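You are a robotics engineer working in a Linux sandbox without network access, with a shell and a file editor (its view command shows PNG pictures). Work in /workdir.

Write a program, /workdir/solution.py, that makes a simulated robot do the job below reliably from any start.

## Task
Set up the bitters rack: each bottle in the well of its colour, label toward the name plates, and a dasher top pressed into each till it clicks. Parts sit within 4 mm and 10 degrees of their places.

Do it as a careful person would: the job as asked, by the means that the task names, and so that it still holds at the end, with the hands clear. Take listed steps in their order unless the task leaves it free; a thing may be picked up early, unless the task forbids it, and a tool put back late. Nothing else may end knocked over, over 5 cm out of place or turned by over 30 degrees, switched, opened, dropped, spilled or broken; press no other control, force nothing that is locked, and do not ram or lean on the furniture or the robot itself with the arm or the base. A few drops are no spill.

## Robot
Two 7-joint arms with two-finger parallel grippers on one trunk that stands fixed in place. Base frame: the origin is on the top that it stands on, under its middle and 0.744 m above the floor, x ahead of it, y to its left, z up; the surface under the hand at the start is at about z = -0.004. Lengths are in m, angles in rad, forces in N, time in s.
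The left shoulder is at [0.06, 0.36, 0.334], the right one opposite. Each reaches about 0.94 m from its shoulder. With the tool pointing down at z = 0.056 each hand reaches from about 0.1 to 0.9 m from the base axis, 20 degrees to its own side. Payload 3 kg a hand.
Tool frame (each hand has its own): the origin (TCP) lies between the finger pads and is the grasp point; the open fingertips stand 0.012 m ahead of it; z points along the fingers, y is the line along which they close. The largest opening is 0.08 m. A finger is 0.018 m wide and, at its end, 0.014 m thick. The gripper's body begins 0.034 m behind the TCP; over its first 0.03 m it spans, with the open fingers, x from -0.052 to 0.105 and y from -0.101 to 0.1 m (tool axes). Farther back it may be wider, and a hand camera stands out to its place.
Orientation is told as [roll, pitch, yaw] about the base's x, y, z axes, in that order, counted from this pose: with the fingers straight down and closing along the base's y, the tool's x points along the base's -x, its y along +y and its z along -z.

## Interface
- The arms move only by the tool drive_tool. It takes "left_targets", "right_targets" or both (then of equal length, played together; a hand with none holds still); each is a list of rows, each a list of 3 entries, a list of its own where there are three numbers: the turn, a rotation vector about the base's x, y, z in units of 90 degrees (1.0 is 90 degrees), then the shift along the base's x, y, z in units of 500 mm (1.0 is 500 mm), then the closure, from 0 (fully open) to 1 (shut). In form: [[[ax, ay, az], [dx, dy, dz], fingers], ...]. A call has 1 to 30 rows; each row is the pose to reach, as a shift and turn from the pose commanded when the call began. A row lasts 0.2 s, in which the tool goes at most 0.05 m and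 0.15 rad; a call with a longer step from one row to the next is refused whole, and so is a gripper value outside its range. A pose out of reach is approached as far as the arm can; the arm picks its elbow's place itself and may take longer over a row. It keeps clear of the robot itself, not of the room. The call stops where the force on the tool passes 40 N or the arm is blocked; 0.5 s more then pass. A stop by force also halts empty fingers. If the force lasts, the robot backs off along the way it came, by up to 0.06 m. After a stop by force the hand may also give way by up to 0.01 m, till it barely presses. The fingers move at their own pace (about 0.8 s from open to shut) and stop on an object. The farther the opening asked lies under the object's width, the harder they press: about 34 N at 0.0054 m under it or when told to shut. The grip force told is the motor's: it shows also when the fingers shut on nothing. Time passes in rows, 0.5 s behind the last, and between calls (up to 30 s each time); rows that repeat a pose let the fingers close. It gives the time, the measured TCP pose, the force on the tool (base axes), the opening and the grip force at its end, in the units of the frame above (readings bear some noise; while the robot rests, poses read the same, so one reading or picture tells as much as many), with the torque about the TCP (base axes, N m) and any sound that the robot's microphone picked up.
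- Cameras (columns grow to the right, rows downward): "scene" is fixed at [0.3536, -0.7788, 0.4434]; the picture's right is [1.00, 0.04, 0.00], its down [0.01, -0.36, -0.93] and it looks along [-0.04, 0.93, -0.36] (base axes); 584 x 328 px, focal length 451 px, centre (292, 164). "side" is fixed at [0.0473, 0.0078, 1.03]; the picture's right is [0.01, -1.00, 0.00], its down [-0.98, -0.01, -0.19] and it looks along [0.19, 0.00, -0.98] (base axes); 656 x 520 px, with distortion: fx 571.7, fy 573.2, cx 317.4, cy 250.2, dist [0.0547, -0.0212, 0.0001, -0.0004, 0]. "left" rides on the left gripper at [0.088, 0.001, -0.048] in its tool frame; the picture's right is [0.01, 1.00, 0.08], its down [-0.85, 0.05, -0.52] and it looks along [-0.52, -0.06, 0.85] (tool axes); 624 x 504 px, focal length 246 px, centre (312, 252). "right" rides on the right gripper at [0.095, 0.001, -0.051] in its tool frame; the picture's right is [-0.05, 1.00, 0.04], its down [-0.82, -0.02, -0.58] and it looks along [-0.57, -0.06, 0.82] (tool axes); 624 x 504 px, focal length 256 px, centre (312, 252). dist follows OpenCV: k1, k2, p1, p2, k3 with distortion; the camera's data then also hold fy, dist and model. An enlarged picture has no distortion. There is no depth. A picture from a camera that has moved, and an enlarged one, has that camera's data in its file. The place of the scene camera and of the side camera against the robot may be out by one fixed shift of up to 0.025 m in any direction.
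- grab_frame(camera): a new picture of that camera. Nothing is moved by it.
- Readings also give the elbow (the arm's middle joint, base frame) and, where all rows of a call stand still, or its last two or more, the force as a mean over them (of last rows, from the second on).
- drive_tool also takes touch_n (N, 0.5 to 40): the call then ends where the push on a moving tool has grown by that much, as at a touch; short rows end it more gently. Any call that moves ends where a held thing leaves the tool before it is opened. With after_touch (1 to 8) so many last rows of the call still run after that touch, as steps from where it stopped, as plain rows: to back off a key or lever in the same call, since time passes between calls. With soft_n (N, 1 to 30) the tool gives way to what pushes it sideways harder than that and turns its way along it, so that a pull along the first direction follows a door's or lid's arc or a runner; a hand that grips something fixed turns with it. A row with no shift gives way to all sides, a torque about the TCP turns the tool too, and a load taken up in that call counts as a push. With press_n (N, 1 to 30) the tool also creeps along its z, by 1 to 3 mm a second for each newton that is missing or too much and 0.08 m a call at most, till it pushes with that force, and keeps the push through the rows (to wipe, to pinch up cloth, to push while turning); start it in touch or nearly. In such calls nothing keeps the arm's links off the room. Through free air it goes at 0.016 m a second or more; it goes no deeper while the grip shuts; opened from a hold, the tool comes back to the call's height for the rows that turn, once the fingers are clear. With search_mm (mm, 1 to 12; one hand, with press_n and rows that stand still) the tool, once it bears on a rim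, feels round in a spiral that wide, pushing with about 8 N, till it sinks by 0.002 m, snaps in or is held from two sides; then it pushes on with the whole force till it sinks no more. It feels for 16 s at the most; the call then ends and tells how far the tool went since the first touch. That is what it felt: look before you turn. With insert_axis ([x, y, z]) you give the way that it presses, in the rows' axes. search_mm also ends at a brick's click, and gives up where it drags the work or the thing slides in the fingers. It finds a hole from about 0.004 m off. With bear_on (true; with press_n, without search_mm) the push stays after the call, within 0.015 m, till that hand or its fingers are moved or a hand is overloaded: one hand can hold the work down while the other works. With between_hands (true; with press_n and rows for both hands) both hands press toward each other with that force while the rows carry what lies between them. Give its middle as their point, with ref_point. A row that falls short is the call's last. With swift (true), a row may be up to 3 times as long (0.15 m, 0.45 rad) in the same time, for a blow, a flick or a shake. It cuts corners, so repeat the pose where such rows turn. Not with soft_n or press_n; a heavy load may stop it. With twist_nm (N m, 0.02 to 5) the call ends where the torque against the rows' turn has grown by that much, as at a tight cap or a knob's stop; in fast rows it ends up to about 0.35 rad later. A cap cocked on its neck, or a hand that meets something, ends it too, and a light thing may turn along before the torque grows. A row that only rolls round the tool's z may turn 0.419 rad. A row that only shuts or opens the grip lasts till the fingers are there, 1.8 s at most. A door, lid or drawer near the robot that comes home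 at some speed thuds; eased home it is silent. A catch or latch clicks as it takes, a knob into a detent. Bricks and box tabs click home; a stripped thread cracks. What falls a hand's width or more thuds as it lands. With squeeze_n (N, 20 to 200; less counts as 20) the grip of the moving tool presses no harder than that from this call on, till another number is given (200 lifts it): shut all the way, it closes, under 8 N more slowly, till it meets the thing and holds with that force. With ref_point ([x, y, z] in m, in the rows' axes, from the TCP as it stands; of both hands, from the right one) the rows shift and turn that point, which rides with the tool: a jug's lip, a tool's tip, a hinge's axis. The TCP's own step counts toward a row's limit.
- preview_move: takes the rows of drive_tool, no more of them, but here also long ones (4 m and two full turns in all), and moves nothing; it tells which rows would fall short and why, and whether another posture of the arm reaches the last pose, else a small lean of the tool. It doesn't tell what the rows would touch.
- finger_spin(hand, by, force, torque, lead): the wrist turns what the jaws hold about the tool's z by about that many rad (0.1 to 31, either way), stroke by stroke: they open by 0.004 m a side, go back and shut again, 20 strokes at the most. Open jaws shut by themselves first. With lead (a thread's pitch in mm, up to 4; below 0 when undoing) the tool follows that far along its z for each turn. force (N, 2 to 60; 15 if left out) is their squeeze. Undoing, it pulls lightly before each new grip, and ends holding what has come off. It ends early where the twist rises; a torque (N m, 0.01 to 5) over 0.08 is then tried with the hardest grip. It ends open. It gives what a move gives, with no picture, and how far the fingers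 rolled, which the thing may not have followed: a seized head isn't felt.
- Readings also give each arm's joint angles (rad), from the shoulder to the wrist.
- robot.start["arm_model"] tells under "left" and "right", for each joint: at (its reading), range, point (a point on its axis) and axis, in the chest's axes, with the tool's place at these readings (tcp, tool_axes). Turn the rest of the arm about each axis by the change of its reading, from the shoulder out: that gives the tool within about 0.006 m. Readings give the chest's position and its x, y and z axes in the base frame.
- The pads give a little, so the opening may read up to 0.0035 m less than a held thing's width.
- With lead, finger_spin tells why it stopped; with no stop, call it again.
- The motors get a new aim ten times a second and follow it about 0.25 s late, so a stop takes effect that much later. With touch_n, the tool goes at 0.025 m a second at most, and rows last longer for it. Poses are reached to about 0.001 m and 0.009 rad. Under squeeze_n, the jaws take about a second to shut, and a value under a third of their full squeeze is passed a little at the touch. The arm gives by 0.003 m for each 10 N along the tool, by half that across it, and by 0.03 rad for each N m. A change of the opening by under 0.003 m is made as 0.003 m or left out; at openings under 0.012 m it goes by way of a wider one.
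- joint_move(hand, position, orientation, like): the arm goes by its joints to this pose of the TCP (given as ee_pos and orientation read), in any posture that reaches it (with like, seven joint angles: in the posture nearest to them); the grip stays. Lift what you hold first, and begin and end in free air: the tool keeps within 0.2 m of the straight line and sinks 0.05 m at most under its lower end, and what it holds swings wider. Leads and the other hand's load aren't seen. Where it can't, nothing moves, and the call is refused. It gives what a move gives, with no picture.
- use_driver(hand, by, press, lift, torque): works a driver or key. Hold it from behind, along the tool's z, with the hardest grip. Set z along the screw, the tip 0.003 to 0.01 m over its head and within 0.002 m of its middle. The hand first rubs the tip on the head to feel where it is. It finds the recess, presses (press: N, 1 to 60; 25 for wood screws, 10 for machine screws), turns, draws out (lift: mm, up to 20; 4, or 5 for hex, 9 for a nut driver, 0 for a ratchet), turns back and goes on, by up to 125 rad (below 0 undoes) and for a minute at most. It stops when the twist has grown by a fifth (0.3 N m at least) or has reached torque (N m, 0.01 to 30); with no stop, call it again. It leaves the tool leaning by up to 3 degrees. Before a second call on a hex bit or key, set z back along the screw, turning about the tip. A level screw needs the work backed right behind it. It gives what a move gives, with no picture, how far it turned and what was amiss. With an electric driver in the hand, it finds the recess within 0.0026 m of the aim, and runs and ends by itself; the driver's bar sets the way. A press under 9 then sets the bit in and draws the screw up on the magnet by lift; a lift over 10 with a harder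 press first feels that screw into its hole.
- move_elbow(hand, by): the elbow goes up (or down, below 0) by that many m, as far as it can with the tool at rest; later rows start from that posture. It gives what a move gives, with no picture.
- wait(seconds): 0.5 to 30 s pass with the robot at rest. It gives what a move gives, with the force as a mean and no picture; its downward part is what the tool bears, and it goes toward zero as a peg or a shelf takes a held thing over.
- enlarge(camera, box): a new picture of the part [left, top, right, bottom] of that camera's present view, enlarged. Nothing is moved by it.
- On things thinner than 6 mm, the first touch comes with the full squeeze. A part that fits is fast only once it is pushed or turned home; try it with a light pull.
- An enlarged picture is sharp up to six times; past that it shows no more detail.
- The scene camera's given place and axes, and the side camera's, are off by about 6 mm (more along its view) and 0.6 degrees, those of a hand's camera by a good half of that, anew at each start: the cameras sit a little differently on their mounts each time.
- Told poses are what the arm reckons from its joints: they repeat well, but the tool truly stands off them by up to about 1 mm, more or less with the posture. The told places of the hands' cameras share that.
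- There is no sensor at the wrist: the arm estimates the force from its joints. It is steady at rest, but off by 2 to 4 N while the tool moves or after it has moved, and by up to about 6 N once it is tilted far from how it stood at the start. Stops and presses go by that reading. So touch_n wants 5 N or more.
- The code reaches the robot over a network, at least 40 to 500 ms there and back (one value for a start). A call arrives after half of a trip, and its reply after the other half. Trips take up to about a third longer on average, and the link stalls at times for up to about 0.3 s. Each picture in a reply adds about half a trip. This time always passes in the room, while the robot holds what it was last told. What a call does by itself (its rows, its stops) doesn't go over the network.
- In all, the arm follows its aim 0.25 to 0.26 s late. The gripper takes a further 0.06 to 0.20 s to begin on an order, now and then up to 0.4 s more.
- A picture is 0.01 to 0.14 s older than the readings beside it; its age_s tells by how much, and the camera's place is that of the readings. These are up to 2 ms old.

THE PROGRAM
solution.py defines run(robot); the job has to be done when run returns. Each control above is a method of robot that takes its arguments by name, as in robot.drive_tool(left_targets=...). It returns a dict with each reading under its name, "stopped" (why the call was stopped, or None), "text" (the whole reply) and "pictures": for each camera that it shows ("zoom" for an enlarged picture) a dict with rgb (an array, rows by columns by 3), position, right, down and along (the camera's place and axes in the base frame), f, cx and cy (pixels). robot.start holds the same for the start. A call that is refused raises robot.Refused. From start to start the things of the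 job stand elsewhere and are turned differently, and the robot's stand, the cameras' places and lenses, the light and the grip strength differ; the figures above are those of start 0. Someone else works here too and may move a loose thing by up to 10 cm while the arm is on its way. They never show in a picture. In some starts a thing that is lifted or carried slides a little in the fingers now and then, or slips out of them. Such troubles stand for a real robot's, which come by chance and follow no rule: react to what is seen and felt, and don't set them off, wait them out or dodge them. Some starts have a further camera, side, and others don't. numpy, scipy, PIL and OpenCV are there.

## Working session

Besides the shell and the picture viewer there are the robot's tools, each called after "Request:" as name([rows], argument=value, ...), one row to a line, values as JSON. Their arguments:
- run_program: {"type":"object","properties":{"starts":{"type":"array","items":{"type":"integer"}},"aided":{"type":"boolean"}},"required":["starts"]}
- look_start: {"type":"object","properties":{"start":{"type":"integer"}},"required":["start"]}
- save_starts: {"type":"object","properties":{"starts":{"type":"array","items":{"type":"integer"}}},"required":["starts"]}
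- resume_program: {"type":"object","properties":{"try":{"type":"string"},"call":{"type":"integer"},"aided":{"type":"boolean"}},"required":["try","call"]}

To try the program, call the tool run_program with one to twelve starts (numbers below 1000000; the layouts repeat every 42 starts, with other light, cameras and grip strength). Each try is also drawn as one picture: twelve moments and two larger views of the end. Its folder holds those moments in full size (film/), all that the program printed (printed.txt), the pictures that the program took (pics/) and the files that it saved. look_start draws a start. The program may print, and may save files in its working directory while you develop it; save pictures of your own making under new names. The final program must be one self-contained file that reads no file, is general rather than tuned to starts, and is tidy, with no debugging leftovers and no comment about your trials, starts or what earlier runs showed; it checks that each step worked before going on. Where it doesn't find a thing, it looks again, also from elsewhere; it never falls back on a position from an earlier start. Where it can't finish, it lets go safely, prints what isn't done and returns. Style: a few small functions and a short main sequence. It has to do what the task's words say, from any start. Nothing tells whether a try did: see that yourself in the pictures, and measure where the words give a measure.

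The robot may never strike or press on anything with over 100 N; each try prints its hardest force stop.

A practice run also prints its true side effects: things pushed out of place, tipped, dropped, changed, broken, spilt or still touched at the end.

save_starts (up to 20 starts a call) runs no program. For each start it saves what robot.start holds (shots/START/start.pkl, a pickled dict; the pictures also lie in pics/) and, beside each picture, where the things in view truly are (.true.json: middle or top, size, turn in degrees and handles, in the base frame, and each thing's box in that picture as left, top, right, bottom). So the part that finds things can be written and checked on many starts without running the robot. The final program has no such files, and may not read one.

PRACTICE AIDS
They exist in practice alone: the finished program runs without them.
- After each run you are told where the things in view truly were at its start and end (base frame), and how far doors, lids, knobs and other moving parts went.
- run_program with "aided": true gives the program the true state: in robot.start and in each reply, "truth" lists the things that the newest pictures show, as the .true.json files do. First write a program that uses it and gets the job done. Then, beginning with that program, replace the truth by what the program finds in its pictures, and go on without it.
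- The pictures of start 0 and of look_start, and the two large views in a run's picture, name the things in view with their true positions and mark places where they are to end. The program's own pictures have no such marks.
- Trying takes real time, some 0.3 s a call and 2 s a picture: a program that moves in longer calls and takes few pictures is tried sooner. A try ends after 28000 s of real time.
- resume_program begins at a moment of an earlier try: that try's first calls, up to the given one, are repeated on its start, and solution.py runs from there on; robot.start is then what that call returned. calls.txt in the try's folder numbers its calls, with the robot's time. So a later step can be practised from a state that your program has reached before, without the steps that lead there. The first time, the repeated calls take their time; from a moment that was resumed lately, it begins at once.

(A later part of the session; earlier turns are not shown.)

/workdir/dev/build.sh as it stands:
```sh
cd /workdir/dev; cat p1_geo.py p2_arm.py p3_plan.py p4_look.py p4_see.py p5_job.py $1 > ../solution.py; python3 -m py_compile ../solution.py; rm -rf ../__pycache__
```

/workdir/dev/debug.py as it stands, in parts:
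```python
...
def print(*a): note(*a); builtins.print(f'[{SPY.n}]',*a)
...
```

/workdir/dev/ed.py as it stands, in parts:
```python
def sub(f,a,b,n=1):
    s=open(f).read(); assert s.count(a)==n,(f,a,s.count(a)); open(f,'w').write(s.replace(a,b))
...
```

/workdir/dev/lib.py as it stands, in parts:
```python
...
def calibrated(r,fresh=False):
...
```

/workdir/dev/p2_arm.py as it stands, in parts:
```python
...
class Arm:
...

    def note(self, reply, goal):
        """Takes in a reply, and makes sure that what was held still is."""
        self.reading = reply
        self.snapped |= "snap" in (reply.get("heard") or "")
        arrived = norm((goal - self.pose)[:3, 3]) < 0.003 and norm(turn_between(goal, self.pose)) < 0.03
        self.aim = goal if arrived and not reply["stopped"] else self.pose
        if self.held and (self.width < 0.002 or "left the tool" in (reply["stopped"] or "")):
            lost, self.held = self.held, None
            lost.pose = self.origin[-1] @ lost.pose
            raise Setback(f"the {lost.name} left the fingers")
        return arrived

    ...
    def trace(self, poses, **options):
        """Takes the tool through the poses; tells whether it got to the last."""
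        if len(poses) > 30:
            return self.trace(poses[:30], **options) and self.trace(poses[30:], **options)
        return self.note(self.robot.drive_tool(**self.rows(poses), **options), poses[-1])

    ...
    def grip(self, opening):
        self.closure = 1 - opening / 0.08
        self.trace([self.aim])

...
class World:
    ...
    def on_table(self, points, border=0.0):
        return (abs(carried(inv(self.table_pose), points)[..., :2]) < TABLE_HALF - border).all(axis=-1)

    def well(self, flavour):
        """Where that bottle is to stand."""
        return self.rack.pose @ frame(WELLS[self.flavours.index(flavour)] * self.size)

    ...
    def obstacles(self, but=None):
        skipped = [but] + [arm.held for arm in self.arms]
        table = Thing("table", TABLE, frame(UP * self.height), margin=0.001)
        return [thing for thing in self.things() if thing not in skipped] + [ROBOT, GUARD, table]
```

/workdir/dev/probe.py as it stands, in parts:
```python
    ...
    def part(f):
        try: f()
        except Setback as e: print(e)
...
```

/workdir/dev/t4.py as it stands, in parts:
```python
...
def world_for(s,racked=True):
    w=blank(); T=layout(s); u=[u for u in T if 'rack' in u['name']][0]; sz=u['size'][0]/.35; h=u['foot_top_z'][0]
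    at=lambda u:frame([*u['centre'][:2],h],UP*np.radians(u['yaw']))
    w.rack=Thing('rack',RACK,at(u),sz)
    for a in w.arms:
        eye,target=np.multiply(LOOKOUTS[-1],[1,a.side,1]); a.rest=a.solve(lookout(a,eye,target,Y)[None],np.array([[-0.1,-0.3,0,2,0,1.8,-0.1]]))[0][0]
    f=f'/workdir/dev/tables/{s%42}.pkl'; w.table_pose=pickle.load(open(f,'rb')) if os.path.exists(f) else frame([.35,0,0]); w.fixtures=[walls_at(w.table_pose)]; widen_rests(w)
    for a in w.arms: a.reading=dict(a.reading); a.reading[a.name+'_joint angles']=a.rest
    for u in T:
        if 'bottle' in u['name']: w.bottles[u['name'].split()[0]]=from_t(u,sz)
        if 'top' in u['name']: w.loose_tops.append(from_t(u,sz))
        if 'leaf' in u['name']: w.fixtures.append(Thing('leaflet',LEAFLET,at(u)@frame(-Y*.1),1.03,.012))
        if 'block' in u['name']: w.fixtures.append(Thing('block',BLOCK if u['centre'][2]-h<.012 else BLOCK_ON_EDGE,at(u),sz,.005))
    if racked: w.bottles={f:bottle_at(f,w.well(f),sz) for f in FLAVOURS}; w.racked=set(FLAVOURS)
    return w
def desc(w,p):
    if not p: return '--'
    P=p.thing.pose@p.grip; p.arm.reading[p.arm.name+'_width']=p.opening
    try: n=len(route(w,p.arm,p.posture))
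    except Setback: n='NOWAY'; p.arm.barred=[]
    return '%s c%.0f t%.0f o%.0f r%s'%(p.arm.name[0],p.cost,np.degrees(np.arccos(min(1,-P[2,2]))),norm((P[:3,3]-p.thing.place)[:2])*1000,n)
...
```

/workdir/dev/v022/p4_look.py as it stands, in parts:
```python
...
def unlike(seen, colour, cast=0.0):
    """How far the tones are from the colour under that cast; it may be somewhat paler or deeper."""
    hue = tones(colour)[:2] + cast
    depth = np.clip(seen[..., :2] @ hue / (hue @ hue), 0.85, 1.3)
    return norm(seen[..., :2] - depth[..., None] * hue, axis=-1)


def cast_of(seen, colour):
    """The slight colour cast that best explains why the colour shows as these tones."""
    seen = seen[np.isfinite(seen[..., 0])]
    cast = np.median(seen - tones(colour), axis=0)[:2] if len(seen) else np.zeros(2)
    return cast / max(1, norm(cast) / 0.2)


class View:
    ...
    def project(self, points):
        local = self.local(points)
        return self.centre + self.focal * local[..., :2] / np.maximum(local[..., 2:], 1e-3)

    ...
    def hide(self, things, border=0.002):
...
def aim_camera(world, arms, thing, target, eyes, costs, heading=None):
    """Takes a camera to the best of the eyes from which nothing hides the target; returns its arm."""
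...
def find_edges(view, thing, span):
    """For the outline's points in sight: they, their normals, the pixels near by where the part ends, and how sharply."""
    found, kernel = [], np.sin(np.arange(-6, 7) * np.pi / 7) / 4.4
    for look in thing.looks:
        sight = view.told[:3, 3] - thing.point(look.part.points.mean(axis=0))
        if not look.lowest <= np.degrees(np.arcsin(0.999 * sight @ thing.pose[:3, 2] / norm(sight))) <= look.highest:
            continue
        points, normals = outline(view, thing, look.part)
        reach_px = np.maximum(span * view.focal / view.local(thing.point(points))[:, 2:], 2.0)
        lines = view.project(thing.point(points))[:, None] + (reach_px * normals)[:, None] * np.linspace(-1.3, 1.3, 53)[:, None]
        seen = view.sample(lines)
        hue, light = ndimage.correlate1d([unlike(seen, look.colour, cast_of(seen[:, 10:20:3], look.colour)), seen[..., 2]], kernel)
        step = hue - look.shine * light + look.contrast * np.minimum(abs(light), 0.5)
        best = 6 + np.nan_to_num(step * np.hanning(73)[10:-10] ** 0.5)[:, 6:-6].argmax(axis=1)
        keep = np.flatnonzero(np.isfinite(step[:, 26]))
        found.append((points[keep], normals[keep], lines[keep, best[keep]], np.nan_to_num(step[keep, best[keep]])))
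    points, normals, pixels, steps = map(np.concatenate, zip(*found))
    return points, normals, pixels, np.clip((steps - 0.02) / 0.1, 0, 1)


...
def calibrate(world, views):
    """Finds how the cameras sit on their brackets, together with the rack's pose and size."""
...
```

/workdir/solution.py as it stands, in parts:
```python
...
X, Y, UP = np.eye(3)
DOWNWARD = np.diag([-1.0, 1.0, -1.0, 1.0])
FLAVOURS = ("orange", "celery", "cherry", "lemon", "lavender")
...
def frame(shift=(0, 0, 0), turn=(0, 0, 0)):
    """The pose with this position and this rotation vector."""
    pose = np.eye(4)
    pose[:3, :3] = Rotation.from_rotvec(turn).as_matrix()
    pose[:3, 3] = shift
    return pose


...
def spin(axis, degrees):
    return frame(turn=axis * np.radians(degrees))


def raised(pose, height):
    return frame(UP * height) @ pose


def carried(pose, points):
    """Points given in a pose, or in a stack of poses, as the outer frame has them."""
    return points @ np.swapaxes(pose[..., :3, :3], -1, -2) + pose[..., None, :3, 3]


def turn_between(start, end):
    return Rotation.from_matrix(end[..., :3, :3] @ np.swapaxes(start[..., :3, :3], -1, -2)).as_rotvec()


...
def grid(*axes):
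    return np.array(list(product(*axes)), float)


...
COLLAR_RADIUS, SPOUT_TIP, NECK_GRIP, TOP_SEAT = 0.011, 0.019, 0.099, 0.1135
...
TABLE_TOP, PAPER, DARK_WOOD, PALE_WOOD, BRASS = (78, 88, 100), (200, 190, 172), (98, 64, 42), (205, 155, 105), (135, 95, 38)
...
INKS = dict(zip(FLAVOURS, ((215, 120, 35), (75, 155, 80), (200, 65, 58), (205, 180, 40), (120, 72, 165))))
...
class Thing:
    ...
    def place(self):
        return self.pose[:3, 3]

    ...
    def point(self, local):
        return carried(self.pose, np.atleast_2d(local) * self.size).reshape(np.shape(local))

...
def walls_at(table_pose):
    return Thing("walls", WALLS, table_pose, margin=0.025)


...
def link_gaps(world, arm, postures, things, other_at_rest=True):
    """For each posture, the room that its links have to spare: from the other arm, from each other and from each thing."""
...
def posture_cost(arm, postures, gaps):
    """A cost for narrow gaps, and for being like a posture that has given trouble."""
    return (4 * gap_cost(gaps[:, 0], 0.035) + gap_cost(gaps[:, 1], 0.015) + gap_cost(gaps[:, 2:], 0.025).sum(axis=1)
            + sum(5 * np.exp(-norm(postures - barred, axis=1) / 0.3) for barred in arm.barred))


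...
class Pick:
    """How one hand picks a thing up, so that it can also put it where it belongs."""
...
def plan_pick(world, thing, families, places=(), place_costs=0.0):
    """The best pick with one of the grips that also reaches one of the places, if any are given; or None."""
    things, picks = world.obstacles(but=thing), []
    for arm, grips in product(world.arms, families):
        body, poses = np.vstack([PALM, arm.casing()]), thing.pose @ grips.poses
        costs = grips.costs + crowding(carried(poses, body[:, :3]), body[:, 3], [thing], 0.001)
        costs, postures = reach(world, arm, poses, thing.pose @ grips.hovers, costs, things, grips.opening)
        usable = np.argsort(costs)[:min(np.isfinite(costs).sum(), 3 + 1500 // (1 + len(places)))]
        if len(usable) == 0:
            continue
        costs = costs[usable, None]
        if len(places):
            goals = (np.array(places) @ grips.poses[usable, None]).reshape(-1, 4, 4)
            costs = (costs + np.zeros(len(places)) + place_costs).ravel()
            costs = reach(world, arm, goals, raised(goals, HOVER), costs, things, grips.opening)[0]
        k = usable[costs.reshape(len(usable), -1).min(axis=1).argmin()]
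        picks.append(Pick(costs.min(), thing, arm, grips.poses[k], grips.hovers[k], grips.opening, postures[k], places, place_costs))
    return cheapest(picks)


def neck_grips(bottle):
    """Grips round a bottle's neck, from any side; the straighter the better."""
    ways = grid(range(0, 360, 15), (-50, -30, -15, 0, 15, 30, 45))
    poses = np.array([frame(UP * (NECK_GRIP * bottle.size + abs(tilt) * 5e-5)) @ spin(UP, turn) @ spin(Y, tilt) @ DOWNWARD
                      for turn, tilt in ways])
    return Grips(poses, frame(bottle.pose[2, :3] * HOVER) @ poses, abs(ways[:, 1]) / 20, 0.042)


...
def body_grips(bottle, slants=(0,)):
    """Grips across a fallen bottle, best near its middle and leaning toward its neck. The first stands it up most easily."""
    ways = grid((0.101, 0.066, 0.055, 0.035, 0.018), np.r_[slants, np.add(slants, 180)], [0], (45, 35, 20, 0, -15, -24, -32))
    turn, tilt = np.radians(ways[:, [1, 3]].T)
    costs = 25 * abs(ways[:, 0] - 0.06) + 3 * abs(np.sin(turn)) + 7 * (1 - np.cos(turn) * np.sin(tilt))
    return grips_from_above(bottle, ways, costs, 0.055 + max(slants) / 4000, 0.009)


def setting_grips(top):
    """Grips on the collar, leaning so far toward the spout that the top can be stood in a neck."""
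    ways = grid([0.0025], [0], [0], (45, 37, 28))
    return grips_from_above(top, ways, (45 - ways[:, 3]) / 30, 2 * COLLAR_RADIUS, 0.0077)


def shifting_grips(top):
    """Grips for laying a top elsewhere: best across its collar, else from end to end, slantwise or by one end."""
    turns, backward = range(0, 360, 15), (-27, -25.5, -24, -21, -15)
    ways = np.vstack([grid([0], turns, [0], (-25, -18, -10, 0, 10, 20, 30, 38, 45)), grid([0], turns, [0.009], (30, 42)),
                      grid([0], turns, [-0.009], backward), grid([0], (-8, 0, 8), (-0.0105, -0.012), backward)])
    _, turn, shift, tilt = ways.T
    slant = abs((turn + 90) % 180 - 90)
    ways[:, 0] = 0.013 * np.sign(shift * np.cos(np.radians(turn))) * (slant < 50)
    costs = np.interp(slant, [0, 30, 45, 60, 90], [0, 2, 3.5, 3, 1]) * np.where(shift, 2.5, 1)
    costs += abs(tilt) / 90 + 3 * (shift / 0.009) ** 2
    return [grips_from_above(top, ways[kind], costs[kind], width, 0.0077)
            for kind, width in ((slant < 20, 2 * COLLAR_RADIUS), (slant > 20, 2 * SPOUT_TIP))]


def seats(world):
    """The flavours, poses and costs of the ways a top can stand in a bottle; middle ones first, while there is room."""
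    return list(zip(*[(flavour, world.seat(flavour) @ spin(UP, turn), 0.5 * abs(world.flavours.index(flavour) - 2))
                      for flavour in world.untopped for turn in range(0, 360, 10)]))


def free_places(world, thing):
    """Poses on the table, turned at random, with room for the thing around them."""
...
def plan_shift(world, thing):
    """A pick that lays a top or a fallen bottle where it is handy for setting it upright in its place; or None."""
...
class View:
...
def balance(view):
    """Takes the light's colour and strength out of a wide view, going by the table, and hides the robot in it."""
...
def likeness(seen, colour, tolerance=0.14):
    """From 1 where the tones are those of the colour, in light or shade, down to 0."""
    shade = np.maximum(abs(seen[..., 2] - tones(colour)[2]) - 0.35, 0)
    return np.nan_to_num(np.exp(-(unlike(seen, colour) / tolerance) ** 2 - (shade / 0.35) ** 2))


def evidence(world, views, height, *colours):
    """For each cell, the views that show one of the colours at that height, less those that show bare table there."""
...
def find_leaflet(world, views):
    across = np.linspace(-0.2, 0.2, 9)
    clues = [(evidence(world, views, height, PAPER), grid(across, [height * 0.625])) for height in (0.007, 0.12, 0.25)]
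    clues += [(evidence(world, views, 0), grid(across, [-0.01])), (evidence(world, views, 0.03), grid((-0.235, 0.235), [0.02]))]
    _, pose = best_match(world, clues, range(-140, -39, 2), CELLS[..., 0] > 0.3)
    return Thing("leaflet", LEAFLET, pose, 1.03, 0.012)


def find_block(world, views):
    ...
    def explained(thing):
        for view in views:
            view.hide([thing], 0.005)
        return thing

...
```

```bash
cd /workdir/dev; cat > /tmp/e.py <<'E'
def put(f,m):
    L=open(f+'.py').read().split('\n')
    for n,t in m.items():
        assert len(L[n-1])>120,(f,n); L[n-1]=t
    open(f+'.py','w').write('\n'.join(L))
put('p1_geo',{123:'''TABLE_TOP, PAPER, BRASS = (78, 88, 100), (200, 190, 172), (135, 95, 38)
DARK_WOOD, PALE_WOOD = (98, 64, 42), (205, 155, 105)''',
174:'''        points = np.vstack([part.points for part in self.parts]) * self.size
        return np.vstack([carried(pose, points) for pose in (self.pose, *self.guesses)])'''})
put('p2_arm',{120:'''            [(turn_between(self.aim, pose) * 2 / np.pi).tolist(), (2 * (pose - self.aim)[:3, 3]).tolist(), self.closure]''',
133:'''        way = [frame(shift * k) @ self.aim @ frame(turn=turn * k) for k in np.arange(1, count + 1) / count]
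        return self.trace(way, **options)''',
140:'''        """Moves slowly, in rows, along the way that the joints would take to the posture, if rows can get there."""''',
161:'''        if self.reading["stopped"] or not self.is_at(goal, 0.01):'''})
put('p3_plan',{7:'''    """For each posture, the room that its links have to spare: from the other arm, each other and each thing."""''',
54:'''    """Prefers postures with room, that move freely, elbow up, on the arm's own side and near the present one."""''',
151:'''        costs = posture_cost(arm, rests, link_gaps(world, arm, rests, world.fixtures)) + rests[:, 0]
        arm.rest = rests[costs.argmin()]''',
197:'''        picks.append(Pick(costs.min(), thing, arm, grips.poses[k], grips.hovers[k], grips.opening, postures[k],
                          places, place_costs))''',
204:'''    poses = np.array([raised(spin(UP, turn) @ spin(Y, tilt) @ DOWNWARD, NECK_GRIP * bottle.size + abs(tilt) * 5e-5)''',
223:'''    """Grips across a fallen bottle, best near its middle and leaning toward its neck. The first can stand it up."""''',
224:'''    turns, tilts = np.r_[slants, np.add(slants, 180)], (45, 35, 20, 0, -15, -24, -32)
    ways = grid((0.101, 0.066, 0.055, 0.035, 0.018), turns, [0], tilts)''',
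239:'''    ways = np.vstack([grid([0], turns, [0], (-25, -18, -10, 0, 10, 20, 30, 38, 45)),
                      grid([0], turns, [0.009], (30, 42)),''',
261:'''    free = (np.min(gaps, axis=0) > room) & world.on_table(places, 0.15)
    return np.array([frame(place, UP * heading) for place in places[free]''',
269:'''        families, grips = shifting_grips(thing), setting_grips(thing)
        places, things = seats(later)[1], later.obstacles(thing)'''})
put('p4_look',{118:'''    stations = np.arange(0, lengths[-1] - 1e-6, lengths[-1] ** 0.5 / 130)
    share, side = np.modf(np.interp(stations, lengths, range(len(lengths))))''',
126:'''    """The outline's points in sight, their normals, the pixels near them where the part ends, and how sharply."""''',
134:'''        lines = view.project(thing.point(points))[:, None] + (reach_px * normals)[:, None] * across''',
136:'''        stray = unlike(seen, look.colour, cast_of(seen[:, 10:20:3], look.colour))
        hue, light = ndimage.correlate1d([stray, seen[..., 2]], kernel)''',
158:'''    """Finds the `count` numbers, each of about unit size, with which `adjust` lays the outline on the edges."""'''})
put('p4_see',{3:'''# Where the left hand's camera looks from and at; the right one's are mirrored.
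LOOKOUTS = (((0.2, 0.12, 0.42), (0.12, 0.08, 0)),
            ((0.44, 0.15, 0.46), (0.42, 0.1, 0)),
            ((0.36, 0.42, 0.52), (0.3, 0.3, 0)))''',
31:'''        total += np.max([likeness(seen, colour) for colour in colours], axis=0) - 0.7 * bare if colours else bare''',
51:'''        return np.r_[grid(np.linspace(-0.75, 0.75, 7), (-1, 1)), grid((-1, 1), np.linspace(-0.95, 0.95, 12))] * half''',
66:'''    matches = np.transpose([likeness(seen, INKS[flavour], 0.25).sum(axis=(0, 2)) for flavour in FLAVOURS])
    _, order = linear_sum_assignment(-matches)''',
75:'''    clues += [(evidence(world, views, 0), grid(across, [-0.01])),
              (evidence(world, views, 0.03), grid((-0.235, 0.235), [0.02]))]''',
91:'''    """The bottle of that flavour: standing, lying on a face or an edge or, if nowhere on the table, in its well."""''',
138:'''    world.fixtures = [explained(find_leaflet(world, views)), explained(find_block(world, views)),
                      walls_at(world.table_pose)]''',
156:'''        wide = [balance(view) for view in views]
        calibrate(world, [view.hide(world.bottles.values(), 0.008) for view in close + wide])''',
169:'''    costs = grid(abs(swerves) / 40, [0, 1.5]).sum(axis=1)
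    aim_camera(world, [arm], world.rack, target, eyes, costs, arm.side * heading)''',
181:'''    """Measures a thing from close by, if need be from two sides; returns the view. What is not there is forgotten."""'''})
put('p5_job',{142:'''    """Racks the bottle or, if it has fallen or its label is hidden, sets it aside; tells whether it could."""''',
147:'''    grips = neck_grips(bottle) if bottle.upright else body_grips(bottle)
    pick = plan_pick(world, bottle, [grips], free_places(world, bottle))'''})
import sys; sys.path.insert(0,'/workdir/dev')
from ed import *
sub('p4_look.py','    found, kernel = [], np.sin(np.arange(-6, 7) * np.pi / 7) / 4.4','    found, kernel, across = [], np.sin(np.arange(-6, 7) * np.pi / 7) / 4.4, np.linspace(-1.3, 1.3, 53)[:, None]')
sub('p2_arm.py','arrived = norm((goal - self.pose)[:3, 3]) < 0.003 and norm(turn_between(goal, self.pose)) < 0.03','arrived = self.is_at(goal, 0.003)')
sub('p2_arm.py','''    def note(self''','''    def is_at(self, goal, tolerance):
        return norm((goal - self.pose)[:3, 3]) < tolerance and norm(turn_between(goal, self.pose)) < 10 * tolerance

    def note(self''')
E
python3 /tmp/e.py; sh build.sh; awk 'length>120' ../solution.py; sh build.sh debug.py; OMP_NUM_THREADS=1 python3 - <<'E'
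from t4 import *
w,L=calibrated('/workdir/runs/022_start33',True); print(w.size,w.rack.place,len(w.loose_tops))
for s,c in ((13,(.164,-.424)),(24,(.098,-.462))):
    w=world_for(s); t=min(w.loose_tops,key=lambda t:norm(t.place[:2]-c)); w.loose_tops=[t]; p=plan_shift(w,t); print(desc(w,p),np.degrees(np.arcsin(p.grip[2,1])))
E
```

```text
0.9976940992773035 [ 0.43 -0.02 -0.  ] 5
r c33 t25 o9 r3 59.99999999999999
r c27 t24 o25 r1 -1.910772532815771e-15
```

Request:
run_program(starts=[85,86,87,88,89,90,91,92,94,95,97,108], aided=true)

```text
start 85: the program ran to its end; ended at 945 s after 518 calls; force stops 0; side effects: none; picture: runs/024_start85/film.png
truly, at the start (base frame, m): bitters rack middle [0.387, 0.145, 0.013], turned -92.0 degrees; orange bitters bottle middle [0.247, 0.42, 0.047], turned 148.0 degrees; celery bitters bottle middle [0.147, -0.085, 0.047], turned 59.0 degrees; cherry bitters bottle middle [0.35, 0.431, 0.047], turned -162.0 degrees; lemon bitters bottle middle [0.483, -0.071, 0.047], turned 7.0 degrees; lavender bitters bottle middle [0.163, 0.163, 0.047], turned -105.0 degrees; dasher top middle [0.257, 0.258, 0.005], turned 100.0 degrees; dasher top middle [0.167, 0.106, 0.005], turned 113.0 degrees; dasher top middle [0.269, -0.094, 0.005], turned 37.0 degrees; dasher top middle [0.495, 0.22, 0.005], turned 94.0 degrees; dasher top middle [0.415, -0.185, 0.005], turned -45.0 degrees; leaflet middle [0.659, 0.179, 0.123], turned -79.0 degrees; dasher block middle [0.277, 0.084, 0.002], turned -86.0 degrees
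truly, at the end (base frame, m): bitters rack middle [0.387, 0.145, 0.013], turned -92.0 degrees; orange bitters bottle middle [0.406, 0.286, 0.061], turned -92.0 degrees; celery bitters bottle middle [0.404, 0.216, 0.061], turned -93.0 degrees; cherry bitters bottle middle [0.401, 0.144, 0.061], turned -91.0 degrees; lemon bitters bottle middle [0.399, 0.074, 0.061], turned -92.0 degrees; lavender bitters bottle middle [0.397, 0.002, 0.061], turned -91.0 degrees; dasher top middle [0.404, 0.216, 0.122], turned 15.0 degrees; dasher top middle [0.406, 0.286, 0.122], turned -106.0 degrees; dasher top middle [0.397, 0.002, 0.122], turned -44.0 degrees; dasher top middle [0.401, 0.144, 0.122], turned -33.0 degrees; dasher top middle [0.399, 0.074, 0.122], turned -42.0 degrees
[518] real 1453 cpu 224

start 86: the program ran to its end; ended at 1114 s after 565 calls; force stops 2, the hardest at 60 N; side effects: none; picture: runs/024_start86/film.png
truly, at the start (base frame, m): bitters rack middle [0.478, 0.056, 0.009], turned 103.0 degrees; orange bitters bottle middle [0.055, 0.228, 0.041], turned 11.0 degrees; celery bitters bottle middle [0.302, 0.161, 0.041], turned -135.0 degrees; cherry bitters bottle middle [0.283, -0.319, 0.041], turned 115.0 degrees; lemon bitters bottle middle [0.188, 0.288, 0.041], turned -65.0 degrees; lavender bitters bottle middle [0.402, -0.205, 0.041], turned 86.0 degrees; dasher top middle [0.434, -0.126, 0.001], turned -47.0 degrees; dasher top middle [0.209, -0.161, 0.001], turned 177.0 degrees; dasher top middle [0.396, -0.375, 0.001], turned 11.0 degrees; dasher top middle [0.332, 0.036, 0.001], turned 11.0 degrees; dasher top middle [0.471, -0.204, 0.001], turned 171.0 degrees; leaflet middle [0.681, 0.002, 0.124],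 turned -77.0 degrees; dasher block middle [0.282, -0.055, -0.002], turned -78.0 degrees
truly, at the end (base frame, m): bitters rack middle [0.478, 0.056, 0.009], turned 103.0 degrees; orange bitters bottle middle [0.496, -0.077, 0.054], turned 103.0 degrees; celery bitters bottle middle [0.482, -0.011, 0.054], turned 103.0 degrees; cherry bitters bottle middle [0.466, 0.053, 0.054], turned 103.0 degrees; lemon bitters bottle middle [0.451, 0.118, 0.054], turned 103.0 degrees; lavender bitters bottle middle [0.435, 0.183, 0.054], turned 104.0 degrees; dasher top middle [0.451, 0.118, 0.112], turned -89.0 degrees; dasher top middle [0.435, 0.183, 0.112], turned 72.0 degrees; dasher top middle [0.466, 0.053, 0.112], turned -31.0 degrees; dasher top middle [0.496, -0.077, 0.112], turned -44.0 degrees; dasher top middle [0.482, -0.011, 0.112], turned -47.0 degrees
[204] Setback: the left arm fell short of its goal.
[562] real 1612 cpu 257

start 87: the program ran to its end; ended at 895 s after 483 calls; force stops 0; side effects: none; picture: runs/024_start87/film.png
truly, at the start (base frame, m): bitters rack middle [0.411, 0.093, 0.015], turned -105.0 degrees; orange bitters bottle middle [0.318, -0.179, 0.047], turned 53.0 degrees; celery bitters bottle middle [0.477, 0.307, 0.047], turned 9.0 degrees; cherry bitters bottle middle [0.138, -0.063, 0.047], turned 122.0 degrees; lemon bitters bottle middle [0.289, 0.27, 0.047], turned 88.0 degrees; lavender bitters bottle middle [0.193, 0.351, 0.047], turned -8.0 degrees; dasher top middle [0.179, 0.012, 0.007], turned -8.0 degrees; dasher top middle [0.398, -0.164, 0.007], turned -84.0 degrees; dasher top middle [0.155, -0.18, 0.007], turned -94.0 degrees; dasher top middle [0.499, -0.052, 0.006], turned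 -43.0 degrees; dasher top middle [0.244, 0.147, 0.007], turned 180.0 degrees; leaflet middle [0.657, -0.082, 0.133], turned -94.0 degrees; dasher block middle [0.271, 0.011, 0.004], turned -100.0 degrees
truly, at the end (base frame, m): bitters rack middle [0.411, 0.093, 0.015], turned -105.0 degrees; orange bitters bottle middle [0.46, 0.222, 0.061], turned -105.0 degrees; celery bitters bottle middle [0.442, 0.156, 0.061], turned -103.0 degrees; cherry bitters bottle middle [0.424, 0.09, 0.061], turned -106.0 degrees; lemon bitters bottle middle [0.406, 0.023, 0.061], turned -105.0 degrees; lavender bitters bottle middle [0.388, -0.044, 0.061], turned -108.0 degrees; dasher top middle [0.46, 0.222, 0.12], turned 56.0 degrees; dasher top middle [0.406, 0.023, 0.12], turned -45.0 degrees; dasher top middle [0.442, 0.156, 0.12], turned -41.0 degrees; dasher top middle [0.424, 0.09, 0.12], turned 26.0 degrees; dasher top middle [0.388, -0.044, 0.12], turned -46.0 degrees
[483] real 1320 cpu 184

start 88: the program ran to its end; ended at 1237 s after 583 calls; force stops 0; side effects: none; picture: runs/024_start88/film.png
truly, at the start (base frame, m): bitters rack middle [0.4, -0.063, 0.013], turned -66.0 degrees; orange bitters bottle middle [0.136, -0.211, 0.045], turned -39.0 degrees; celery bitters bottle middle [0.125, 0.254, 0.045], turned 110.0 degrees; cherry bitters bottle middle [0.492, -0.354, 0.045], turned 35.0 degrees; lemon bitters bottle middle [0.166, -0.037, 0.045], turned -35.0 degrees; lavender bitters bottle middle [0.125, 0.108, 0.045], turned 35.0 degrees; dasher top middle [0.237, 0.131, 0.005], turned 84.0 degrees; dasher top middle [0.407, -0.26, 0.005], turned 126.0 degrees; dasher top middle [0.454, -0.447, 0.005], turned 81.0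 degrees; dasher top middle [0.264, -0.289, 0.005], turned -112.0 degrees; dasher top middle [0.251, -0.054, 0.005], turned 7.0 degrees; leaflet middle [0.598, -0.003, 0.122], turned -77.0 degrees
truly, at the end (base frame, m): bitters rack middle [0.4, -0.063, 0.013], turned -66.0 degrees; orange bitters bottle middle [0.356, 0.065, 0.058], turned -65.0 degrees; celery bitters bottle middle [0.384, 0.003, 0.058], turned -69.0 degrees; cherry bitters bottle middle [0.412, -0.057, 0.058], turned -66.0 degrees; lemon bitters bottle middle [0.439, -0.119, 0.058], turned -63.0 degrees; lavender bitters bottle middle [0.465, -0.18, 0.058], turned -66.0 degrees; dasher top middle [0.384, 0.003, 0.116], turned 57.0 degrees; dasher top middle [0.439, -0.119, 0.116], turned 25.0 degrees; dasher top middle [0.412, -0.057, 0.116], turned 64.0 degrees; dasher top middle [0.356, 0.065, 0.116], turned 45.0 degrees; dasher top middle [0.465, -0.18, 0.116], turned -76.0 degrees
[477] Setback: the lemon bottle is not where it was.
[488] Setback: the top left the fingers.
[581] real 1732 cpu 290

start 89: the program ran to its end; ended at 1477 s after 701 calls; force stops 0; side effects: none; picture: runs/024_start89/film.png
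truly, at the start (base frame, m): bitters rack middle [0.393, -0.133, 0.015], turned 79.0 degrees; orange bitters bottle middle [0.095, -0.107, 0.047], turned -28.0 degrees; celery bitters bottle middle [0.389, 0.309, 0.047], turned 113.0 degrees; cherry bitters bottle middle [0.282, 0.174, 0.047], turned -110.0 degrees; lemon bitters bottle middle [0.184, -0.258, 0.047], turned -148.0 degrees; lavender bitters bottle middle [0.19, 0.06, 0.047], turned 105.0 degrees; dasher top middle [0.503, 0.072, 0.006], turned 145.0 degrees; dasher top middle [0.413, 0.157, 0.006], turned -83.0 degrees; dasher top middle [0.286, 0.023, 0.006], turned -180.0 degrees; dasher top middle [0.354, -0.394, 0.006], turned -84.0 degrees; dasher top middle [0.272, -0.178, 0.006], turned 37.0 degrees; leaflet middle [0.605, -0.177, 0.138], turned -105.0 degrees
truly, at the end (base frame, m): bitters rack middle [0.393, -0.133, 0.015], turned 79.0 degrees; orange bitters bottle middle [0.354, -0.268, 0.061], turned 79.0 degrees; celery bitters bottle middle [0.367, -0.199, 0.061], turned 78.0 degrees; cherry bitters bottle middle [0.38, -0.132, 0.061], turned 79.0 degrees; lemon bitters bottle middle [0.394, -0.064, 0.061], turned 79.0 degrees; lavender bitters bottle middle [0.407, 0.005, 0.061], turned 79.0 degrees; dasher top middle [0.394, -0.064, 0.121], turned 28.0 degrees; dasher top middle [0.407, 0.005, 0.121], turned 60.0 degrees; dasher top middle [0.38, -0.132, 0.121], turned 173.0 degrees; dasher top middle [0.354, -0.268, 0.121], turned 38.0 degrees; dasher top middle [0.367, -0.199, 0.121], turned -64.0 degrees
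[97] Setback: the top is not where it was.
[298] Setback: the top left the fingers.
[346] Setback: the top left the fingers.
[442] Setback: the top left the fingers.
[599] Setback: the top left the fingers.
[699] real 2024 cpu 398

start 90: the program ran to its end; ended at 1033 s after 523 calls; force stops 0; side effects: none; picture: runs/024_start90/film.png
truly, at the start (base frame, m): bitters rack middle [0.413, 0.03, 0.016], turned -95.0 degrees; orange bitters bottle middle [0.411, -0.343, 0.048], turned 103.0 degrees; celery bitters bottle middle [0.099, 0.157, 0.048], turned -172.0 degrees; cherry bitters bottle middle [0.166, -0.197, 0.048], turned -176.0 degrees; lemon bitters bottle middle [0.315, 0.246, 0.048], turned 146.0 degrees; lavender bitters bottle middle [0.239, 0.341, 0.048], turned -78.0 degrees; dasher top middle [0.153, 0.22, 0.008], turned -167.0 degrees; dasher top middle [0.533, -0.2, 0.008], turned -72.0 degrees; dasher top middle [0.263, 0.041, 0.008], turned 72.0 degrees; dasher top middle [0.293, -0.076, 0.008], turned -61.0 degrees; dasher top middle [0.422, -0.223, 0.008], turned -114.0 degrees; leaflet middle [0.639, 0.024, 0.12], turned -74.0 degrees
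truly, at the end (base frame, m): bitters rack middle [0.413, 0.03, 0.016], turned -95.0 degrees; orange bitters bottle middle [0.436, 0.163, 0.061], turned -94.0 degrees; celery bitters bottle middle [0.431, 0.095, 0.061], turned -96.0 degrees; cherry bitters bottle middle [0.426, 0.028, 0.061], turned -95.0 degrees; lemon bitters bottle middle [0.42, -0.039, 0.061], turned -95.0 degrees; lavender bitters bottle middle [0.416, -0.105, 0.061], turned -95.0 degrees; dasher top middle [0.436, 0.163, 0.119], turned 142.0 degrees; dasher top middle [0.42, -0.039, 0.119], turned -72.0 degrees; dasher top middle [0.416, -0.105, 0.119], turned -50.0 degrees; dasher top middle [0.431, 0.095, 0.119], turned -24.0 degrees; dasher top middle [0.426, 0.028, 0.119], turned -45.0 degrees
[90] Setback: the left arm has no clear way.
[523] real 1543 cpu 249

start 91: the program ran to its end; ended at 1368 s after 605 calls; force stops 0; side effects: none; picture: runs/024_start91/film.png
truly, at the start (base frame, m): bitters rack middle [0.439, 0.148, 0.014], turned 83.0 degrees; orange bitters bottle middle [0.358, -0.153, 0.047], turned 161.0 degrees; celery bitters bottle middle [0.302, 0.396, 0.047], turned -2.0 degrees; cherry bitters bottle middle [0.351, 0.303, 0.047], turned -130.0 degrees; lemon bitters bottle middle [0.265, 0.032, 0.047], turned -5.0 degrees; lavender bitters bottle middle [0.139, -0.09, 0.047], turned 25.0 degrees; dasher top middle [0.176, 0.081, 0.005], turned 163.0 degrees; dasher top middle [0.119, 0.156, 0.005], turned -169.0 degrees; dasher top middle [0.347, 0.117, 0.005], turned 32.0 degrees; dasher top middle [0.413, -0.234, 0.005], turned 65.0 degrees; dasher top middle [0.343, -0.037, 0.005], turned 105.0 degrees; leaflet middle [0.629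, -0.031, 0.136], turned -90.0 degrees
truly, at the end (base frame, m): bitters rack middle [0.439, 0.148, 0.014], turned 83.0 degrees; orange bitters bottle middle [0.41, 0.01, 0.06], turned 83.0 degrees; celery bitters bottle middle [0.418, 0.08, 0.06], turned 83.0 degrees; cherry bitters bottle middle [0.426, 0.149, 0.06], turned 83.0 degrees; lemon bitters bottle middle [0.435, 0.219, 0.06], turned 83.0 degrees; lavender bitters bottle middle [0.442, 0.287, 0.06], turned 83.0 degrees; dasher top middle [0.418, 0.08, 0.121], turned -20.0 degrees; dasher top middle [0.41, 0.01, 0.121], turned -31.0 degrees; dasher top middle [0.442, 0.287, 0.121], turned 54.0 degrees; dasher top middle [0.426, 0.149, 0.121], turned -50.0 degrees; dasher top middle [0.435, 0.219, 0.121], turned -22.0 degrees
[246] Setback: the left arm fell short of its goal.
[280] Setback: the left arm has no clear way.
[604] real 1913 cpu 372

start 92: the program ran to its end; ended at 1269 s after 564 calls; force stops 0; side effects: none; picture: runs/024_start92/film.png
truly, at the start (base frame, m): bitters rack middle [0.415, 0.146, 0.016], turned 72.0 degrees; orange bitters bottle middle [0.226, -0.078, 0.048], turned 174.0 degrees; celery bitters bottle middle [0.55, 0.393, 0.048], turned -119.0 degrees; cherry bitters bottle middle [0.343, -0.186, 0.048], turned -85.0 degrees; lemon bitters bottle middle [0.43, 0.436, 0.048], turned -109.0 degrees; lavender bitters bottle middle [0.218, 0.19, 0.048], turned -118.0 degrees; dasher top middle [0.331, 0.282, 0.008], turned 25.0 degrees; dasher top middle [0.344, -0.055, 0.008], turned -179.0 degrees; dasher top middle [0.125, -0.241, 0.008], turned -79.0 degrees; dasher top middle [0.268, -0.162, 0.008], turned -88.0 degrees; dasher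 top middle [0.16, -0.04, 0.008], turned -84.0 degrees; leaflet middle [0.649, 0.057, 0.129], turned -93.0 degrees; dasher block middle [0.261, 0.075, 0.018], turned -103.0 degrees
truly, at the end (base frame, m): bitters rack middle [0.415, 0.146, 0.016], turned 72.0 degrees; orange bitters bottle middle [0.362, 0.022, 0.061], turned 72.0 degrees; celery bitters bottle middle [0.383, 0.086, 0.061], turned 72.0 degrees; cherry bitters bottle middle [0.403, 0.15, 0.061], turned 72.0 degrees; lemon bitters bottle middle [0.424, 0.214, 0.061], turned 73.0 degrees; lavender bitters bottle middle [0.445, 0.278, 0.061], turned 72.0 degrees; dasher top middle [0.403, 0.15, 0.119], turned 59.0 degrees; dasher top middle [0.383, 0.086, 0.119], turned -18.0 degrees; dasher top middle [0.424, 0.214, 0.119], turned -42.0 degrees; dasher top middle [0.362, 0.022, 0.119], turned -47.0 degrees; dasher top middle [0.445, 0.278, 0.119], turned 62.0 degrees
[190] Setback: the cherry bottle did not go down all the way.
[564] real 1725 cpu 290

start 94: the program ran to its end; ended at 968 s after 526 calls; force stops 0; side effects: none; picture: runs/024_start94/film.png
truly, at the start (base frame, m): bitters rack middle [0.415, -0.089, 0.015], turned -105.0 degrees; orange bitters bottle middle [0.161, -0.048, 0.048], turned 81.0 degrees; celery bitters bottle middle [0.285, -0.276, 0.048], turned 7.0 degrees; cherry bitters bottle middle [0.262, 0.14, 0.048], turned 69.0 degrees; lemon bitters bottle middle [0.389, -0.393, 0.048], turned -76.0 degrees; lavender bitters bottle middle [0.56, 0.132, 0.048], turned -15.0 degrees; dasher top middle [0.438, -0.275, 0.007], turned -78.0 degrees; dasher top middle [0.174, -0.22, 0.007], turned 19.0 degrees; dasher top middle [0.475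, 0.176, 0.007], turned 3.0 degrees; dasher top middle [0.117, 0.099, 0.007], turned 173.0 degrees; dasher top middle [0.302, -0.395, 0.007], turned -35.0 degrees; leaflet middle [0.606, -0.218, 0.118], turned -90.0 degrees; dasher block middle [0.264, -0.131, 0.004], turned -94.0 degrees
truly, at the end (base frame, m): bitters rack middle [0.415, -0.088, 0.015], turned -105.0 degrees; orange bitters bottle middle [0.465, 0.043, 0.062], turned -106.0 degrees; celery bitters bottle middle [0.447, -0.024, 0.062], turned -104.0 degrees; cherry bitters bottle middle [0.428, -0.092, 0.062], turned -106.0 degrees; lemon bitters bottle middle [0.41, -0.159, 0.062], turned -106.0 degrees; lavender bitters bottle middle [0.391, -0.227, 0.062], turned -105.0 degrees; dasher top middle [0.465, 0.043, 0.122], turned 50.0 degrees; dasher top middle [0.41, -0.159, 0.122], turned -23.0 degrees; dasher top middle [0.391, -0.227, 0.122], turned 33.0 degrees; dasher top middle [0.447, -0.024, 0.122], turned 174.0 degrees; dasher top middle [0.428, -0.092, 0.122], turned -53.0 degrees
[97] Setback: the fingers did not get round the top.
[526] real 1329 cpu 177

start 95: the program ran to its end; ended at 1107 s after 426 calls; force stops 0; side effects: none; picture: runs/024_start95/film.png
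truly, at the start (base frame, m): bitters rack middle [0.33, -0.034, 0.01], turned 69.0 degrees; orange bitters bottle middle [0.353, 0.235, 0.042], turned -56.0 degrees; celery bitters bottle middle [0.196, 0.082, 0.042], turned -80.0 degrees; cherry bitters bottle middle [0.211, -0.26, 0.042], turned -121.0 degrees; lemon bitters bottle middle [0.437, 0.219, 0.042], turned 127.0 degrees; lavender bitters bottle middle [0.083, -0.108, 0.042], turned -126.0 degrees; dasher top middle [0.222, 0.155, 0.002], turned 176.0 degrees; dasher top middle [0.183, -0.35, 0.002], turned 175.0 degrees; dasher top middle [0.267, 0.204, 0.002], turned 52.0 degrees; dasher top middle [0.435, -0.289, 0.002], turned -143.0 degrees; dasher top middle [0.408, -0.168, 0.002], turned -100.0 degrees; leaflet middle [0.604, -0.047, 0.135], turned -108.0 degrees
truly, at the end (base frame, m): bitters rack middle [0.33, -0.034, 0.01], turned 69.0 degrees; orange bitters bottle middle [0.27, -0.156, 0.055], turned 69.0 degrees; celery bitters bottle middle [0.196, 0.082, 0.042], turned -80.0 degrees; cherry bitters bottle middle [0.211, -0.26, 0.042], turned -121.0 degrees; lemon bitters bottle middle [0.437, 0.219, 0.042], turned 127.0 degrees; lavender bitters bottle middle [0.083, -0.108, 0.042], turned -126.0 degrees; dasher top middle [0.222, 0.155, 0.002], turned 176.0 degrees; dasher top middle [0.183, -0.35, 0.002], turned 175.0 degrees; dasher top middle [0.267, 0.204, 0.002], turned 52.0 degrees; dasher top middle [0.435, -0.289, 0.002], turned -143.0 degrees; dasher top middle [0.408, -0.168, 0.002], turned -100.0 degrees
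[112] Setback: the celery bottle is not where it seemed to be.
[157] Setback: the celery bottle is not where it seemed to be.
[201] Setback: the celery bottle is not where it seemed to be.
[241] Setback: the celery bottle is not where it seemed to be.
[285] Setback: the celery bottle is not where it seemed to be.
[330] Setback: the celery bottle is not where it seemed to be.
[373] Setback: the celery bottle is not where it seemed to be.
[422] Setback: the celery bottle is not where it seemed to be.
[426] Not done: the orange bottle has no top clicked in.
[426] Not done: the celery bottle is not in its well.
[426] Not done: the celery bottle has no top clicked in.
[426] Not done: the cherry bottle is not in its well.
[426] Not done: the cherry bottle has no top clicked in.
[426] Not done: the lemon bottle is not in its well.
[426] Not done: the lemon bottle has no top clicked in.
[426] Not done: the lavender bottle is not in its well.
[426] Not done: the lavender bottle has no top clicked in.
[426] real 1530 cpu 288

start 97: the program ran to its end; ended at 993 s after 543 calls; force stops 0; side effects: none; picture: runs/024_start97/film.png
truly, at the start (base frame, m): bitters rack middle [0.353, -0.012, 0.019], turned -104.0 degrees; orange bitters bottle middle [0.387, 0.271, 0.051], turned 71.0 degrees; celery bitters bottle middle [0.237, -0.336, 0.051], turned -151.0 degrees; cherry bitters bottle middle [0.044, -0.207, 0.051], turned 146.0 degrees; lemon bitters bottle middle [0.275, 0.145, 0.051], turned 44.0 degrees; lavender bitters bottle middle [0.146, 0.188, 0.051], turned 108.0 degrees; dasher top middle [0.564, 0.224, 0.01], turned 156.0 degrees; dasher top middle [0.146, 0.073, 0.01], turned -26.0 degrees; dasher top middle [0.121, -0.09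, 0.01], turned -98.0 degrees; dasher top middle [0.164, -0.424, 0.01], turned -115.0 degrees; dasher top middle [0.422, -0.088, 0.01], turned 69.0 degrees; leaflet middle [0.586, -0.192, 0.136], turned -106.0 degrees
truly, at the end (base frame, m): bitters rack middle [0.353, -0.012, 0.019], turned -104.0 degrees; orange bitters bottle middle [0.399, 0.119, 0.065], turned -102.0 degrees; celery bitters bottle middle [0.383, 0.052, 0.065], turned -102.0 degrees; cherry bitters bottle middle [0.366, -0.014, 0.065], turned -104.0 degrees; lemon bitters bottle middle [0.35, -0.082, 0.065], turned -105.0 degrees; lavender bitters bottle middle [0.333, -0.15, 0.065], turned -105.0 degrees; dasher top middle [0.383, 0.052, 0.125], turned -17.0 degrees; dasher top middle [0.399, 0.119, 0.125], turned 45.0 degrees; dasher top middle [0.35, -0.082, 0.125], turned 51.0 degrees; dasher top middle [0.333, -0.15, 0.125], turned 70.0 degrees; dasher top middle [0.366, -0.014, 0.125], turned 29.0 degrees
[104] Setback: the top left the fingers.
[446] Setback: the top left the fingers.
[543] real 1369 cpu 182

start 108: the program ran to its end; ended at 891 s after 469 calls; force stops 0; side effects: none; picture: runs/024_start108/film.png
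truly, at the start (base frame, m): bitters rack middle [0.418, -0.215, 0.013], turned -79.0 degrees; orange bitters bottle middle [0.369, 0.04, 0.046], turned 83.0 degrees; celery bitters bottle middle [0.298, -0.433, 0.046], turned 72.0 degrees; cherry bitters bottle middle [0.447, 0.141, 0.046], turned 29.0 degrees; lemon bitters bottle middle [0.142, -0.013, 0.046], turned -141.0 degrees; lavender bitters bottle middle [0.397, -0.549, 0.046], turned 132.0 degrees; dasher top middle [0.148, -0.145, 0.004], turned 83.0 degrees; dasher top middle [0.098, -0.462, 0.004], turned 132.0 degrees; dasher top middle [0.237, 0.076, 0.004], turned 154.0 degrees; dasher top middle [0.219, -0.054, 0.004], turned 49.0 degrees; dasher top middle [0.361, -0.469, 0.004], turned 18.0 degrees; leaflet middle [0.644, -0.238, 0.137], turned -95.0 degrees; dasher block middle [0.232, -0.274, 0.002], turned -98.0 degrees
truly, at the end (base frame, m): bitters rack middle [0.418, -0.215, 0.013], turned -79.0 degrees; orange bitters bottle middle [0.406, -0.076, 0.059], turned -80.0 degrees; celery bitters bottle middle [0.42, -0.144, 0.059], turned -79.0 degrees; cherry bitters bottle middle [0.431, -0.212, 0.059], turned -81.0 degrees; lemon bitters bottle middle [0.445, -0.281, 0.059], turned -80.0 degrees; lavender bitters bottle middle [0.458, -0.348, 0.059], turned -79.0 degrees; dasher top middle [0.406, -0.076, 0.119], turned 40.0 degrees; dasher top middle [0.445, -0.281, 0.119], turned 3.0 degrees; dasher top middle [0.42, -0.144, 0.119], turned 7.0 degrees; dasher top middle [0.431, -0.212, 0.119], turned 59.0 degrees; dasher top middle [0.458, -0.348, 0.119], turned -88.0 degrees
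[469] real 1168 cpu 152
```

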